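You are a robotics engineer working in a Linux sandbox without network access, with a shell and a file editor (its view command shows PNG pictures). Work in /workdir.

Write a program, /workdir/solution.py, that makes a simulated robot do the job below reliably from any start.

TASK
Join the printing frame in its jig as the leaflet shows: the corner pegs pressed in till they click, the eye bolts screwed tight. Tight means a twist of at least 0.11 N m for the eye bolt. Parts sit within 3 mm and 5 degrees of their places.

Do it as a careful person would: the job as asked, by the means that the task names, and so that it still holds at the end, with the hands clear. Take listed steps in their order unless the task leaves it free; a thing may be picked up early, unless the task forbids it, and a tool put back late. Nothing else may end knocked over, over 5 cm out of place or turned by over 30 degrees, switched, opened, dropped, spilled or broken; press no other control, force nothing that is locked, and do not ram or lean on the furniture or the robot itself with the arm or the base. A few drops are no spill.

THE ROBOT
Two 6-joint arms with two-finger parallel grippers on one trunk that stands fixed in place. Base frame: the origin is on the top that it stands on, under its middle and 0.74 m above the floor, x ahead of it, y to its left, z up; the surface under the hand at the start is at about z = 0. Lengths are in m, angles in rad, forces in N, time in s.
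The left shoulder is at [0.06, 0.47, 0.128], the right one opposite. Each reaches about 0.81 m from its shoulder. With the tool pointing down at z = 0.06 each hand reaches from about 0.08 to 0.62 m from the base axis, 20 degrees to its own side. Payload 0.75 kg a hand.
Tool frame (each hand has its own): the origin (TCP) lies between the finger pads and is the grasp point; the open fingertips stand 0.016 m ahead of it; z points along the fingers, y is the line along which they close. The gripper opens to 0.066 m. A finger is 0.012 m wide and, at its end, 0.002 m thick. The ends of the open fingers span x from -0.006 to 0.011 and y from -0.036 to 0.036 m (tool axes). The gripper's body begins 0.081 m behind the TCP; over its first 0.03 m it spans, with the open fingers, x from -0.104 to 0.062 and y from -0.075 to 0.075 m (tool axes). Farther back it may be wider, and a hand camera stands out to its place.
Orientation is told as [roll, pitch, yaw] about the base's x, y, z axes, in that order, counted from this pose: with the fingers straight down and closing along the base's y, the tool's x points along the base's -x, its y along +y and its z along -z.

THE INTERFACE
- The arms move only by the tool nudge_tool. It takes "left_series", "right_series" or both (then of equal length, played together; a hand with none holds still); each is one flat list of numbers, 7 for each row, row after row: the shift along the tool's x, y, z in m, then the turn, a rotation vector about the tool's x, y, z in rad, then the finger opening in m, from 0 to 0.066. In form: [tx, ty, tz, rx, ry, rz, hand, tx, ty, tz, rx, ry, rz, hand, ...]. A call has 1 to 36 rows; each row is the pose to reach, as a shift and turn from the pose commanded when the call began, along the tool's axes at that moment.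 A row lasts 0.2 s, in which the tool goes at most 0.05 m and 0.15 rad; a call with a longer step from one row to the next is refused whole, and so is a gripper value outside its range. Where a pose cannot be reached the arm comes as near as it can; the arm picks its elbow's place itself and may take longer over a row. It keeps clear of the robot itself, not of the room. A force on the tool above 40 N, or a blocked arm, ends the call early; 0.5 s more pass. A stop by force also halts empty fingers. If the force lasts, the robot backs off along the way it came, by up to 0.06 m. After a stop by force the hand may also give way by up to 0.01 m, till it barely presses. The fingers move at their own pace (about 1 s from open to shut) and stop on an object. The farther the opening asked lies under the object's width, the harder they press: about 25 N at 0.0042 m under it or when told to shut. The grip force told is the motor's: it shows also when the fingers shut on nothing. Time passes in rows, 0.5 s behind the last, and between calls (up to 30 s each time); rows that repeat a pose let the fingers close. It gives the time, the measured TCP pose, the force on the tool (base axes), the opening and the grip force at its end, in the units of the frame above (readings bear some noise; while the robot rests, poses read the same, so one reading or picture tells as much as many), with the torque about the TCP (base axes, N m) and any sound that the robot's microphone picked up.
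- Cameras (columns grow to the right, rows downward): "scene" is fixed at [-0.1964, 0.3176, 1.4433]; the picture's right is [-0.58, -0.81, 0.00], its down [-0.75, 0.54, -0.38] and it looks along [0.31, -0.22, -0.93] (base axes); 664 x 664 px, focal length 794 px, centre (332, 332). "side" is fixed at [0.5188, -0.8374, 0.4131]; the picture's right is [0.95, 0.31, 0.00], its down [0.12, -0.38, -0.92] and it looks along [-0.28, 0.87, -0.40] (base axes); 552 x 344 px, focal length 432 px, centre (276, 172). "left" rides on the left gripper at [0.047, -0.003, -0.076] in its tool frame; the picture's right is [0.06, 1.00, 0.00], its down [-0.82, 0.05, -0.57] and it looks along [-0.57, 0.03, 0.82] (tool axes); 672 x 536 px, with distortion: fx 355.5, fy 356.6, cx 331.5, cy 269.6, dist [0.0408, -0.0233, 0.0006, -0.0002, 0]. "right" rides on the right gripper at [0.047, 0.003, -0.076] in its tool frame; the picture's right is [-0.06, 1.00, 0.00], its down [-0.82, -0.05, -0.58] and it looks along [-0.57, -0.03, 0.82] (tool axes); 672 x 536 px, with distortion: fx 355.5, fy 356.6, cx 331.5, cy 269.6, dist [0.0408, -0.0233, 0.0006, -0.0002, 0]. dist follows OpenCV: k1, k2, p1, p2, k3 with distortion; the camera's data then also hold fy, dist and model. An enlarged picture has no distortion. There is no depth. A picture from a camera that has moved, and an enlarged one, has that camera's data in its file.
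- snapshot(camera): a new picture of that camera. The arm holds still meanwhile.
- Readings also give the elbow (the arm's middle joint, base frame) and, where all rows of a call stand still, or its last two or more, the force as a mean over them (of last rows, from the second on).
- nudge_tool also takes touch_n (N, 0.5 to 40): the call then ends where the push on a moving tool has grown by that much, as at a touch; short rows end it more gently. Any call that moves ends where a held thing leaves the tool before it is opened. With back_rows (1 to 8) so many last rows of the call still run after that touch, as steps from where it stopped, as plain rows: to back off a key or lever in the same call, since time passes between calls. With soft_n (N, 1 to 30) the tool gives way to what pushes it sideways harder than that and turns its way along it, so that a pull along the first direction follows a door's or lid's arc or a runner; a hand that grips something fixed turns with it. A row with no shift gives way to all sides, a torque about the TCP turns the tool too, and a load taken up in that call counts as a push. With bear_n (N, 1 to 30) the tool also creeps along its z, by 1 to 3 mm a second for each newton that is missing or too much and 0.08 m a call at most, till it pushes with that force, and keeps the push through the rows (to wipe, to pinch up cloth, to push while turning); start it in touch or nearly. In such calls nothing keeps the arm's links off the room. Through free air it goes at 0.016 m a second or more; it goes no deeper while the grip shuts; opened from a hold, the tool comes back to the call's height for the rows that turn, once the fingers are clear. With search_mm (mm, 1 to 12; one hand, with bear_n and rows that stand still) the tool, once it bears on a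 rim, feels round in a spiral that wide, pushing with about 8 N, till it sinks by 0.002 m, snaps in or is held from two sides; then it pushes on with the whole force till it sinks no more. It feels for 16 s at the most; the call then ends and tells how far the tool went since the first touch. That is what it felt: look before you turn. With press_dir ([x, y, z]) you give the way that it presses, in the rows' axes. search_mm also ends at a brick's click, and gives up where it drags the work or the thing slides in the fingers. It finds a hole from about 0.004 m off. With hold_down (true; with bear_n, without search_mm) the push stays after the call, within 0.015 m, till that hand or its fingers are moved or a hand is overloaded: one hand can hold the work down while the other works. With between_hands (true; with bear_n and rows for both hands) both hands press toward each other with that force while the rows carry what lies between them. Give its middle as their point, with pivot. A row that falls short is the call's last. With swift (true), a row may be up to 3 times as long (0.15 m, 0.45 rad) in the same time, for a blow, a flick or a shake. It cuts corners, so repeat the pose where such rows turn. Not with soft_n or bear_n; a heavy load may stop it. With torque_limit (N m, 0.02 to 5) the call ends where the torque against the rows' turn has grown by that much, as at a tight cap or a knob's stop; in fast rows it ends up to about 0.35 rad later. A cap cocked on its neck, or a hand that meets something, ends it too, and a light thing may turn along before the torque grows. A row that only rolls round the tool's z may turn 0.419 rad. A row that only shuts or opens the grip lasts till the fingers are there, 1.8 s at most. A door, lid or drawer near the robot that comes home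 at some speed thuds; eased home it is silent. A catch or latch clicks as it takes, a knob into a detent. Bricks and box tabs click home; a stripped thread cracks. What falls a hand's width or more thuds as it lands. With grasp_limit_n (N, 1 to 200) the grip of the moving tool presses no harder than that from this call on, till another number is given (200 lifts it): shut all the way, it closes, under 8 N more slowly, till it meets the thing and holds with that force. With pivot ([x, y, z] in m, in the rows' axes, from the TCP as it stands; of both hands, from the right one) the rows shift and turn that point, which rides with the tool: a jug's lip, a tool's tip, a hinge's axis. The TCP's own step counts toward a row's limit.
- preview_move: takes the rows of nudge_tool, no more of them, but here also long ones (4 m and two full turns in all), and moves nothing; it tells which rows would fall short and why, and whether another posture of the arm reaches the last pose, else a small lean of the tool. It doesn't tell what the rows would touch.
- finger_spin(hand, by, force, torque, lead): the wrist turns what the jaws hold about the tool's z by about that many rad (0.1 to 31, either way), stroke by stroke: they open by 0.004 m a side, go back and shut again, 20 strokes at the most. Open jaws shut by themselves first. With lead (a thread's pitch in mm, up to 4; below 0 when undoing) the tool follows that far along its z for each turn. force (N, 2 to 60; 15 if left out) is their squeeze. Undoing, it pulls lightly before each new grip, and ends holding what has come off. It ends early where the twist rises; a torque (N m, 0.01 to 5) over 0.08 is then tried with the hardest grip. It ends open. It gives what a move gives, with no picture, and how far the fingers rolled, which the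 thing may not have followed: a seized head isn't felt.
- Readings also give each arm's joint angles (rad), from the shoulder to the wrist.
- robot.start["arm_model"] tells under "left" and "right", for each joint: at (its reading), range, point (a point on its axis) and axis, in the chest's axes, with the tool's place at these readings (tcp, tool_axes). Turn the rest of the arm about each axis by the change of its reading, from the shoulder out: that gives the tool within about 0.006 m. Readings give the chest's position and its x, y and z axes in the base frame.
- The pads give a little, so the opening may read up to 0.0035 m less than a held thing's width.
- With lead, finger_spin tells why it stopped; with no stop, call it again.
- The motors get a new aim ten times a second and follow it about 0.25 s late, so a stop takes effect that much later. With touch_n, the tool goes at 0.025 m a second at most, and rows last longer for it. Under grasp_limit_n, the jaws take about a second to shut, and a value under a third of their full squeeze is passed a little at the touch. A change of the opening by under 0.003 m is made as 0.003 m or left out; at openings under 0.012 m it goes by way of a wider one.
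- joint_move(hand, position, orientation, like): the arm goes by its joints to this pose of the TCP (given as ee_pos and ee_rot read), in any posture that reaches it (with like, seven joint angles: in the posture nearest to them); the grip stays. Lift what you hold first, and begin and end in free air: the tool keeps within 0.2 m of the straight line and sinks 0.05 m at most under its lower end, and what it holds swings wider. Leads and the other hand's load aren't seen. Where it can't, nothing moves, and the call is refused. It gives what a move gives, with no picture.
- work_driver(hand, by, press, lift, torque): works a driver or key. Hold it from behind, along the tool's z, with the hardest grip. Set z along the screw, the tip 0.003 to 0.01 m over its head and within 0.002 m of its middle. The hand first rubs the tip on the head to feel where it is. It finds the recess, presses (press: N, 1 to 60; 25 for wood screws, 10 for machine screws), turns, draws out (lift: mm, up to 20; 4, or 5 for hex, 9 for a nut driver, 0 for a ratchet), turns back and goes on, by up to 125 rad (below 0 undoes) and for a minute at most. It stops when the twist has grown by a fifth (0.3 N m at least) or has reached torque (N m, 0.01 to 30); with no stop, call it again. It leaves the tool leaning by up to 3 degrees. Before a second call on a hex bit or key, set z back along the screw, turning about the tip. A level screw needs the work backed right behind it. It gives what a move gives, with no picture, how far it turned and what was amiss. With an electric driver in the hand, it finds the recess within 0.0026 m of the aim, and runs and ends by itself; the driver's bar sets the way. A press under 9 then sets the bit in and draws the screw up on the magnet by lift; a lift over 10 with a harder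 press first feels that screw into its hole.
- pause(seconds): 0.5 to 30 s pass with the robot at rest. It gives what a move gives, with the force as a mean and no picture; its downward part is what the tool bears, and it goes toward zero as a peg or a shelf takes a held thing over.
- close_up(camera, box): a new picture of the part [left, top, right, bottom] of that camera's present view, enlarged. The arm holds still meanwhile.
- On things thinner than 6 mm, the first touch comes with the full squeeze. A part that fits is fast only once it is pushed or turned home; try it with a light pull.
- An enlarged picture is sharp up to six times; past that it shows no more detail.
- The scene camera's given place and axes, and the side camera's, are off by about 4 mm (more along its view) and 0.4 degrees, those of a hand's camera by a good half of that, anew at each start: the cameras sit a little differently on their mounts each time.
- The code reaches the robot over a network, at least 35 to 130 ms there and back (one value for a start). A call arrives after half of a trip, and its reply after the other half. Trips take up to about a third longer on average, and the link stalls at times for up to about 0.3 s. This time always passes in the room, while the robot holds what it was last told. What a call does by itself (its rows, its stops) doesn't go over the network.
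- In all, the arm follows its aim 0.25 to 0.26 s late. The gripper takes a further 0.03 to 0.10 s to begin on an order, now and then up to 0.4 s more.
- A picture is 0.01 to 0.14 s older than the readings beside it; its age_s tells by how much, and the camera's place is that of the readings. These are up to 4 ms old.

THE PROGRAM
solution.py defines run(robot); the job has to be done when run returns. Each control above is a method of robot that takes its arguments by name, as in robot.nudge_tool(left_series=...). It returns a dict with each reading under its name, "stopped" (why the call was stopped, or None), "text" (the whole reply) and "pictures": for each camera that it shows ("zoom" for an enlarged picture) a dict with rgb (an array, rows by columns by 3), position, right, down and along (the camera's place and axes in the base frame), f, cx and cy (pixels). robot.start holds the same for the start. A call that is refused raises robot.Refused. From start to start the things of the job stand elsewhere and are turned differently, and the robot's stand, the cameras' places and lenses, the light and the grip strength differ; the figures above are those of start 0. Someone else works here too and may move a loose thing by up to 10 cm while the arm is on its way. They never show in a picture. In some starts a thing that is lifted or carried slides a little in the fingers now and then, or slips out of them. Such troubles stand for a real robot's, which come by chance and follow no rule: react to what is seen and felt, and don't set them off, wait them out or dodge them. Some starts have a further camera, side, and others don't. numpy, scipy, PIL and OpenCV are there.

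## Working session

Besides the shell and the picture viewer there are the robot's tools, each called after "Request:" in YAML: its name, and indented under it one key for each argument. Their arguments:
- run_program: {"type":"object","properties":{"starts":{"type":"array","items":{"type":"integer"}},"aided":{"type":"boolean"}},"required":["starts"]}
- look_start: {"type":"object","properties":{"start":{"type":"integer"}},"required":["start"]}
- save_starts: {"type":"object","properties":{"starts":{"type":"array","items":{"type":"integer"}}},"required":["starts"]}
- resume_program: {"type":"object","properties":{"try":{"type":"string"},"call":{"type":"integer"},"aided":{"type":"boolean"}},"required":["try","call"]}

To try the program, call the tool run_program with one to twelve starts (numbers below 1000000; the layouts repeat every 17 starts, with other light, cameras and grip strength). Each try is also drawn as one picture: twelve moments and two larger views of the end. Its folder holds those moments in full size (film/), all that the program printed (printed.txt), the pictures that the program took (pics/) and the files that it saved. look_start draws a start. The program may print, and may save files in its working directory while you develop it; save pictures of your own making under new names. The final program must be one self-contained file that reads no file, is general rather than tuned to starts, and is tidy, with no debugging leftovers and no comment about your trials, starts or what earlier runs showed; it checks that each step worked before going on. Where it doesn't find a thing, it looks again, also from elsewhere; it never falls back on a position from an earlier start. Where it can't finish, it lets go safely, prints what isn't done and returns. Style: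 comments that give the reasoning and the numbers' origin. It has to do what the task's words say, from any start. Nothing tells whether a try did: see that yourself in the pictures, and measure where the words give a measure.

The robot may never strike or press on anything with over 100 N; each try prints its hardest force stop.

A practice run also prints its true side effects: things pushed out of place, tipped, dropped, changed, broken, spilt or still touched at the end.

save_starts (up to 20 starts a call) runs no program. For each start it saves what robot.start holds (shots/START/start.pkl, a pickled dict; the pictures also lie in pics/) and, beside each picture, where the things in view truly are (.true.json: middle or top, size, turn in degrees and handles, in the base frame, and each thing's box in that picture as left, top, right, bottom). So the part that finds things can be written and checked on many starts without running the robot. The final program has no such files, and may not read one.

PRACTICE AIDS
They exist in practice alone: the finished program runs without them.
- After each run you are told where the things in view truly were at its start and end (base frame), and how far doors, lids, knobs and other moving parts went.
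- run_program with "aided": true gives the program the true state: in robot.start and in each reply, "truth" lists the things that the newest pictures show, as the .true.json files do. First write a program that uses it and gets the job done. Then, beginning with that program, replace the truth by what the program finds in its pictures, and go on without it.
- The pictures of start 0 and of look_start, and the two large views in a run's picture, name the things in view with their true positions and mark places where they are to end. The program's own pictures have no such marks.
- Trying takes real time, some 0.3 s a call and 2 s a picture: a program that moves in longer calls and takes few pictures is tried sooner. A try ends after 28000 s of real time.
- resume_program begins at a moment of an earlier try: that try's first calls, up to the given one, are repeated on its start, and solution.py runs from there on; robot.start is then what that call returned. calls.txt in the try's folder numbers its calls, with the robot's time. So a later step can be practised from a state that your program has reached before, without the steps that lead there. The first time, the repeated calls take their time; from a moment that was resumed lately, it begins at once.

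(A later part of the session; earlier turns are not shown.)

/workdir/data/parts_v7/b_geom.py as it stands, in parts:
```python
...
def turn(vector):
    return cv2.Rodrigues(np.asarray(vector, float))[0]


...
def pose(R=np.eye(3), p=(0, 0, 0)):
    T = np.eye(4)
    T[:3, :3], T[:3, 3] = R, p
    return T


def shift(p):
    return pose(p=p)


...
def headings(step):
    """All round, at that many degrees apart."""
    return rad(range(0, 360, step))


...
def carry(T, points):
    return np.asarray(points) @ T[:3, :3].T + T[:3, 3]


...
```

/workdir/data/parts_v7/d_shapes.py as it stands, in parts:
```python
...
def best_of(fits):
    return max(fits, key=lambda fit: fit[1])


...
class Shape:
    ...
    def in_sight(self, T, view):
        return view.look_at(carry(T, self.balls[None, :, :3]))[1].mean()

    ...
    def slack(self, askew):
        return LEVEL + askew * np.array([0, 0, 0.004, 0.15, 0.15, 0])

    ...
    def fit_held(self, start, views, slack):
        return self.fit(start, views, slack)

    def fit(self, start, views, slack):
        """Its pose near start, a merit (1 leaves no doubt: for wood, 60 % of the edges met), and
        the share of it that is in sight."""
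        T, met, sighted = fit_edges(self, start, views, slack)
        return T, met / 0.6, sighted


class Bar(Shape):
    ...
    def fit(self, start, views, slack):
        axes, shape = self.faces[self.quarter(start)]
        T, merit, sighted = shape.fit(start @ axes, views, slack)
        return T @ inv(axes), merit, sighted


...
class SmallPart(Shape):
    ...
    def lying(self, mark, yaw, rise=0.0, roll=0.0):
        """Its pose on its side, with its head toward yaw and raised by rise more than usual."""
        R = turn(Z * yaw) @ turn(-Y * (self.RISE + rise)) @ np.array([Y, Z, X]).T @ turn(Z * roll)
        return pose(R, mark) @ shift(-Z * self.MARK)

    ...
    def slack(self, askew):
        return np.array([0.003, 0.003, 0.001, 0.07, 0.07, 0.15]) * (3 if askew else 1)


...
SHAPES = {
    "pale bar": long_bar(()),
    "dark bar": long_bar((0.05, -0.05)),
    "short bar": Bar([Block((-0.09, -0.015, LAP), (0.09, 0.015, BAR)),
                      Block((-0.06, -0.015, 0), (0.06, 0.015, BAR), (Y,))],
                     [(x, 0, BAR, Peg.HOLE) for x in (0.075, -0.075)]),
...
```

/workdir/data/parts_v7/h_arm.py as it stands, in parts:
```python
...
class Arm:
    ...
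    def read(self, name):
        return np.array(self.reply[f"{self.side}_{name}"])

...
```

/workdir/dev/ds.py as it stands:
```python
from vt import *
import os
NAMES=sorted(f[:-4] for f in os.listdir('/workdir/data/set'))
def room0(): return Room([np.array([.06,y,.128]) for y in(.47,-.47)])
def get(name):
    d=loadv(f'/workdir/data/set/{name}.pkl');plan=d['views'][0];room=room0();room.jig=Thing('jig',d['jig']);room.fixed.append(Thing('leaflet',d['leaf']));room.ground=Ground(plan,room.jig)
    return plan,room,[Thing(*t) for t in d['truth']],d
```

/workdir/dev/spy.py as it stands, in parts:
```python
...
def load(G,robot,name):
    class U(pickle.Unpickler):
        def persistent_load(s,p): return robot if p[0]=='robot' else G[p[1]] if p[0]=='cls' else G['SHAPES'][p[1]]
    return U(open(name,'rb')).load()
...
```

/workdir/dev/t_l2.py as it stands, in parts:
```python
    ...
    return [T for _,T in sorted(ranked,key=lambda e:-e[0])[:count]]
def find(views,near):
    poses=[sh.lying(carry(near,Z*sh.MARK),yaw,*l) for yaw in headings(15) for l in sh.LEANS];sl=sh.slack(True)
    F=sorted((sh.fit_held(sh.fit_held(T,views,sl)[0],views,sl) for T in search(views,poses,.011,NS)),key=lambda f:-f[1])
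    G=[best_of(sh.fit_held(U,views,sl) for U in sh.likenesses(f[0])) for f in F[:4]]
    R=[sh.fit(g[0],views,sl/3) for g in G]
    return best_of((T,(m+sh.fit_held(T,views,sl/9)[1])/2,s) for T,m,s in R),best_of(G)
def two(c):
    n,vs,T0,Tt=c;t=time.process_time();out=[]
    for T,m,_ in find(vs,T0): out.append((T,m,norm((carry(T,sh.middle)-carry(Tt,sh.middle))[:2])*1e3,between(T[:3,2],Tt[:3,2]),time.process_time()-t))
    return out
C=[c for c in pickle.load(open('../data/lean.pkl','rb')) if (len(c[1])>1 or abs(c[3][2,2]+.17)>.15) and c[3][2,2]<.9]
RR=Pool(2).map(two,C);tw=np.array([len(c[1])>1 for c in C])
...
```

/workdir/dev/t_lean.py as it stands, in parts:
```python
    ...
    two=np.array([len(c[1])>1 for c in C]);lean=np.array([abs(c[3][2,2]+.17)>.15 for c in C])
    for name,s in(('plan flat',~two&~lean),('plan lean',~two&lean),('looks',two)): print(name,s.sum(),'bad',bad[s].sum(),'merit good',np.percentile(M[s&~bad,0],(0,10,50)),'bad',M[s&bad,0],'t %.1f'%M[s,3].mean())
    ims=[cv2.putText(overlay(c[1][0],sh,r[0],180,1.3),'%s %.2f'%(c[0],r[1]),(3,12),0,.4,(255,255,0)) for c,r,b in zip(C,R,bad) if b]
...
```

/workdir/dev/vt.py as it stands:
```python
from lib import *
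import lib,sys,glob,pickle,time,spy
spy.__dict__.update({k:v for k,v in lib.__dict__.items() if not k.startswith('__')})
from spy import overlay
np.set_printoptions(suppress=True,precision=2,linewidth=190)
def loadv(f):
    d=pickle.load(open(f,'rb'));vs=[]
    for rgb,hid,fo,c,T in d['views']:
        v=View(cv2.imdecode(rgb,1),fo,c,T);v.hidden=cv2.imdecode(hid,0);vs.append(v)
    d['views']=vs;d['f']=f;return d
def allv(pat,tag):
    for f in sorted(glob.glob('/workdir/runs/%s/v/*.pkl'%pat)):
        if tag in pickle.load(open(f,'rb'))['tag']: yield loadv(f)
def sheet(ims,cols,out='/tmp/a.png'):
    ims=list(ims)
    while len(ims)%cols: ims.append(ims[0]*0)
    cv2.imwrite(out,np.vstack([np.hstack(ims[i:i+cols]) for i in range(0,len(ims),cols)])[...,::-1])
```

View /tmp/a.png

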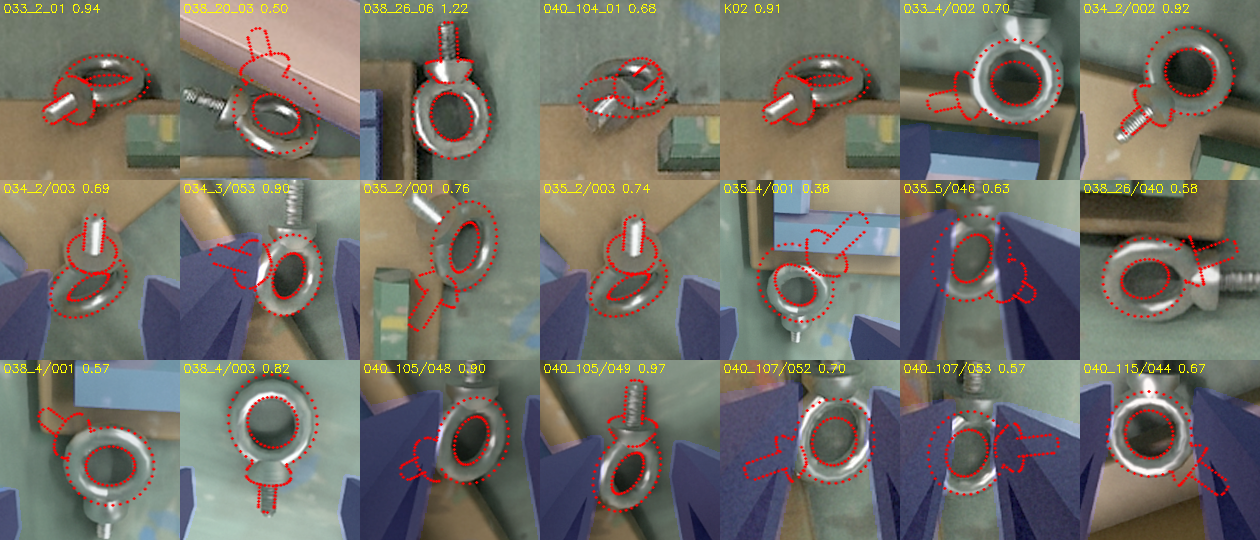

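```bash
cd /workdir/dev; cat > t_tmp.py <<'EOF'
from vt import *
sh=SHAPES['bolt'];C=pickle.load(open('../data/lean.pkl','rb'))
C=[(n,[v for v in vs if sh.in_sight(T0,v)>.2],T0,Tt) for n,vs,T0,Tt in C if ('/' in n or abs(Tt[2,2]+.17)>.15) and Tt[2,2]<.9]
pickle.dump([c for c in C if c[1]],open('../data/lean.pkl','wb'))
EOF
./py t_tmp.py; sed -i "s/len(c\[1\])>1/'\/' in c[0]/g" t_lean.py t_l2.py; ./py t_lean.py 2>&1 | tail -3; sed -i "s/('plan flat',~two&~lean),//" t_lean.py;  ./py t_lean.py; ./py t_l2.py 1 30
```

```text
    slices_having_nans = np.isnan(arr[-1, ...])
                                  ~~~^^^^^^^^^
IndexError: index -1 is out of bounds for axis 0 with size 0
plan lean 22 bad 5 merit good [0.77 1.1  1.21] bad [0.83 1.27 0.63 0.87 1.06] t 1.3
looks 32 bad 10 merit good [0.56 0.99 1.17] bad [0.75 0.51 0.9  0.64 0.42 0.89 0.89 0.8  0.46 0.61] t 2.0
1 plan 22 bad 6 [1.1  1.24 1.26] bad [1.2  1.31 1.29 1.39 1.28 1.15] t 3.2
1 looks 32 bad 11 [1.13 1.19 1.33] bad [1.34 1.38 1.01 1.45 1.56 1.29 1.38 1.48 1.25 1.54 1.3 ] t 4.5
0 plan 22 bad 5 [1.1  1.11 1.16] bad [0.94 0.5  1.22 0.68 0.91] t 3.2
0 looks 32 bad 8 [0.73 0.77 1.08] bad [0.99 0.69 0.95 0.6  0.88 0.9  0.71 0.87] t 4.5
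```

View /tmp/a.png

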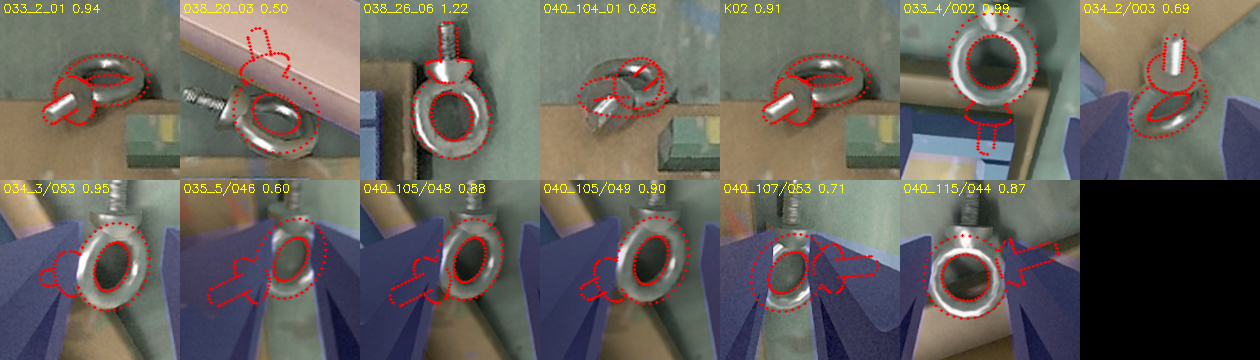

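```bash
cd /workdir/dev; ./py - <<'EOF'
s=open('t_l2.py').read()
a=s.index('def find(');b=s.index('def two(')
s=s[:a]+'''def find(views,near):
    poses=[sh.lying(carry(near,Z*sh.MARK),yaw,*l) for yaw in headings(15) for l in sh.LEANS];sl=sh.slack(True)
    S=(search if K>.1 else sh.search)(views,poses,.011,NS)
    w=lambda f:f[1]*f[2]
    F=sorted((sh.fit_held(sh.fit_held(T,views,sl)[0],views,sl) for T in S),key=w)[-3:]
    G=[max((sh.fit_held(f[0]@pose(turn(Y*a),Z*sh.HEAD)@shift(-Z*sh.HEAD),views,sl) for a in headings(15)),key=w) for f in F]
    R=[sh.fit(g[0],views,sl/3) for g in G];O=[sh.fit(T,views,sl) for T in S[:5]]
    J=lambda R:best_of((T,(m+w(sh.fit_held(T,views,sl/9)))/2,s) for T,m,s in R)
    return J(R+O),J(R)
'''+s[b:]
open('t_l2.py','w').write(s)
EOF
./py t_l2.py 0 30; cp /tmp/a.png /tmp/b.png; ./py t_l2.py 1 30
```

```text
1 plan 22 bad 4 [0.93 1.07 1.14] bad [0.94 1.22 0.64 0.91] t 2.8
1 looks 32 bad 3 [0.71 0.83 1.11] bad [0.51 0.68 1.02] t 3.8
0 plan 22 bad 4 [1.   1.1  1.16] bad [0.96 1.24 0.78 0.98] t 2.8
0 looks 32 bad 2 [0.71 0.84 1.11] bad [0.6  0.68] t 3.8
1 plan 22 bad 4 [0.95 1.09 1.15] bad [0.93 1.22 0.66 1.03] t 4.0
1 looks 32 bad 5 [0.73 0.81 1.08] bad [0.98 0.68 1.09 0.69 1.02] t 5.5
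0 plan 22 bad 4 [1.   1.14 1.17] bad [0.96 1.24 0.68 1.03] t 4.0
0 looks 32 bad 1 [0.73 0.8  1.08] bad [0.7] t 5.5
```

View /tmp/b.png

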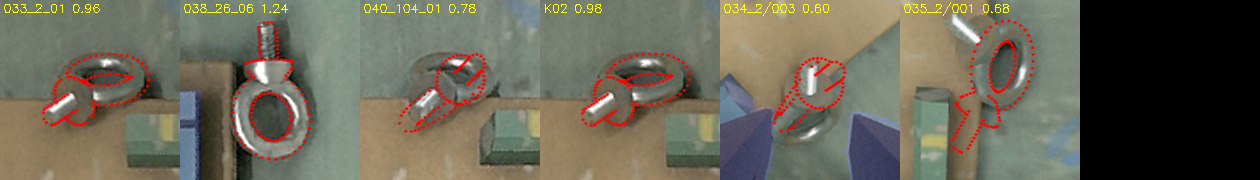

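```bash
cd /workdir/dev; ls; wc -l parts/* 2>/dev/null; cat t_l2.py
```

```text
__pycache__
build.py
ck.py
ds.py
e2.py
e_tmp.py
ed.py
kin0.py
lg
lib.py
lint.py
ll
lp.py
mkset.py
mont.py
parts
pc.py
pv.py
py
rp.py
sb
spy.py
surv0.py
t_b2.py
t_bar.py
t_bolt.py
t_cache.py
t_clear.py
t_close.py
t_dims.py
t_fall.py
t_find.py
t_fing.py
t_fing2.py
t_glint.py
t_ins.py
t_jig.py
t_jig2.py
t_jig3.py
t_joint.py
t_joint2.py
t_joint3.py
t_joint4.py
t_l2.py
t_lean.py
t_level.py
t_loc.py
t_map.py
t_mod.py
t_peg.py
t_plan.py
t_screw.py
t_set.py
t_small.py
t_stiff.py
t_tmp.py
t_v.py
tools.py
vs.py
vt.py
x_bars.py
x_dith.py
x_drop.py
x_id.py
x_job.py
x_self.py
    23 parts/a_head.py
   128 parts/b_geom.py
   183 parts/c_vision.py
   599 parts/d_shapes.py
   183 parts/e_find.py
    89 parts/f_locate.py
   214 parts/g_room.py
   338 parts/h_arm.py
   122 parts/i_look.py
   203 parts/j_plan.py
   271 parts/k_handle.py
   347 parts/l_job.py
  2700 total
from t_lean import *
K=float(sys.argv[1]);NS=int(sys.argv[2])
def outline(T,c):
    e=sh.edges(carry(inv(T),c.eye));P=carry(T,e[:,:3]);px=c.project(P);n=len(c.seen)
    d=unit(c.project(P+1e-4*e[:,3:6]@T[:3,:3].T)-px)@(1,1j);u,v=np.clip(px.round(),0,n-1).astype(int).T
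    im=np.zeros((n,n,2),np.float32);im[v,u]=-np.c_[(d*d).real,(d*d).imag];return blur(im,.8)*2
def best_shift(c,pattern,t,n):
    t=np.float32(t[n:-n,n:-n]);g=2*cv2.matchTemplate(np.float32(pattern),t,cv2.TM_CCORR)-cv2.matchTemplate(np.float32(c.seen),(t**2).sum(-1),cv2.TM_CCORR)
    _,b,_,at=cv2.minMaxLoc(g);return np.subtract(at,n),b
def search(views,poses,reach,count):
    mark,n,ranked=carry(poses[0],Z*sh.MARK),int(reach/ROUGH),[]
    C=[Cutout(v,mark,sh.MARK+.004+reach,ROUGH) for v in views];E=[edge_field(c.rgb,~c.seen) for c in C]
    Pt=[np.dstack([sh.pattern(c)[...,0],K*e.real,K*e.imag]) for c,e in zip(C,E)]
    J=np.vstack([(c.project(mark+ROUGH*np.eye(3))-c.project(mark)).T for c in C]+[.05*Z])/ROUGH;S=np.linalg.pinv(J)
    for T in poses:
        pk=[best_shift(c,p,np.dstack([sh.shadings(T,c,1)@sh.BLEND*.8,K*outline(T,c)]),n) for c,p in zip(C,Pt)]
        o=np.append([a for a,_ in pk],0);ranked.append((sum(s for _,s in pk)/(1+(norm(o-J@S@o)/5)**2),shift(S@o)@T))
    return [T for _,T in sorted(ranked,key=lambda e:-e[0])[:count]]
def find(views,near):
    poses=[sh.lying(carry(near,Z*sh.MARK),yaw,*l) for yaw in headings(15) for l in sh.LEANS];sl=sh.slack(True)
    S=(search if K>.1 else sh.search)(views,poses,.011,NS)
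    w=lambda f:f[1]*f[2]
    F=sorted((sh.fit_held(sh.fit_held(T,views,sl)[0],views,sl) for T in S),key=w)[-3:]
    G=[max((sh.fit_held(f[0]@pose(turn(Y*a),Z*sh.HEAD)@shift(-Z*sh.HEAD),views,sl) for a in headings(15)),key=w) for f in F]
    R=[sh.fit(g[0],views,sl/3) for g in G];O=[sh.fit(T,views,sl) for T in S[:5]]
    J=lambda R:best_of((T,(m+w(sh.fit_held(T,views,sl/9)))/2,s) for T,m,s in R)
    return J(R+O),J(R)
def two(c):
    n,vs,T0,Tt=c;t=time.process_time();out=[]
    for T,m,_ in find(vs,T0): out.append((T,m,norm((carry(T,sh.middle)-carry(Tt,sh.middle))[:2])*1e3,between(T[:3,2],Tt[:3,2]),time.process_time()-t))
    return out
C=[c for c in pickle.load(open('../data/lean.pkl','rb')) if ('/' in c[0] or abs(c[3][2,2]+.17)>.15) and c[3][2,2]<.9]
RR=Pool(2).map(two,C);tw=np.array(['/' in c[0] for c in C])
for k in(1,0):
    R=[r[k] for r in RR];M=np.array([r[1:] for r in R]);bad=(M[:,1]>4.5)|(M[:,2]>.4)
    for name,s in(('plan',~tw),('looks',tw)): print(k,name,s.sum(),'bad',bad[s].sum(),np.percentile(M[s&~bad,0],(0,10,50)),'bad',M[s&bad,0],'t %.1f'%M[s,3].mean())
sheet([cv2.putText(overlay(c[1][0],sh,r[0],180,1.3),'%s %.2f'%(c[0],r[1]),(3,12),0,.4,(255,255,0)) for c,r,b in zip(C,R,bad) if b][:28],7)
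```

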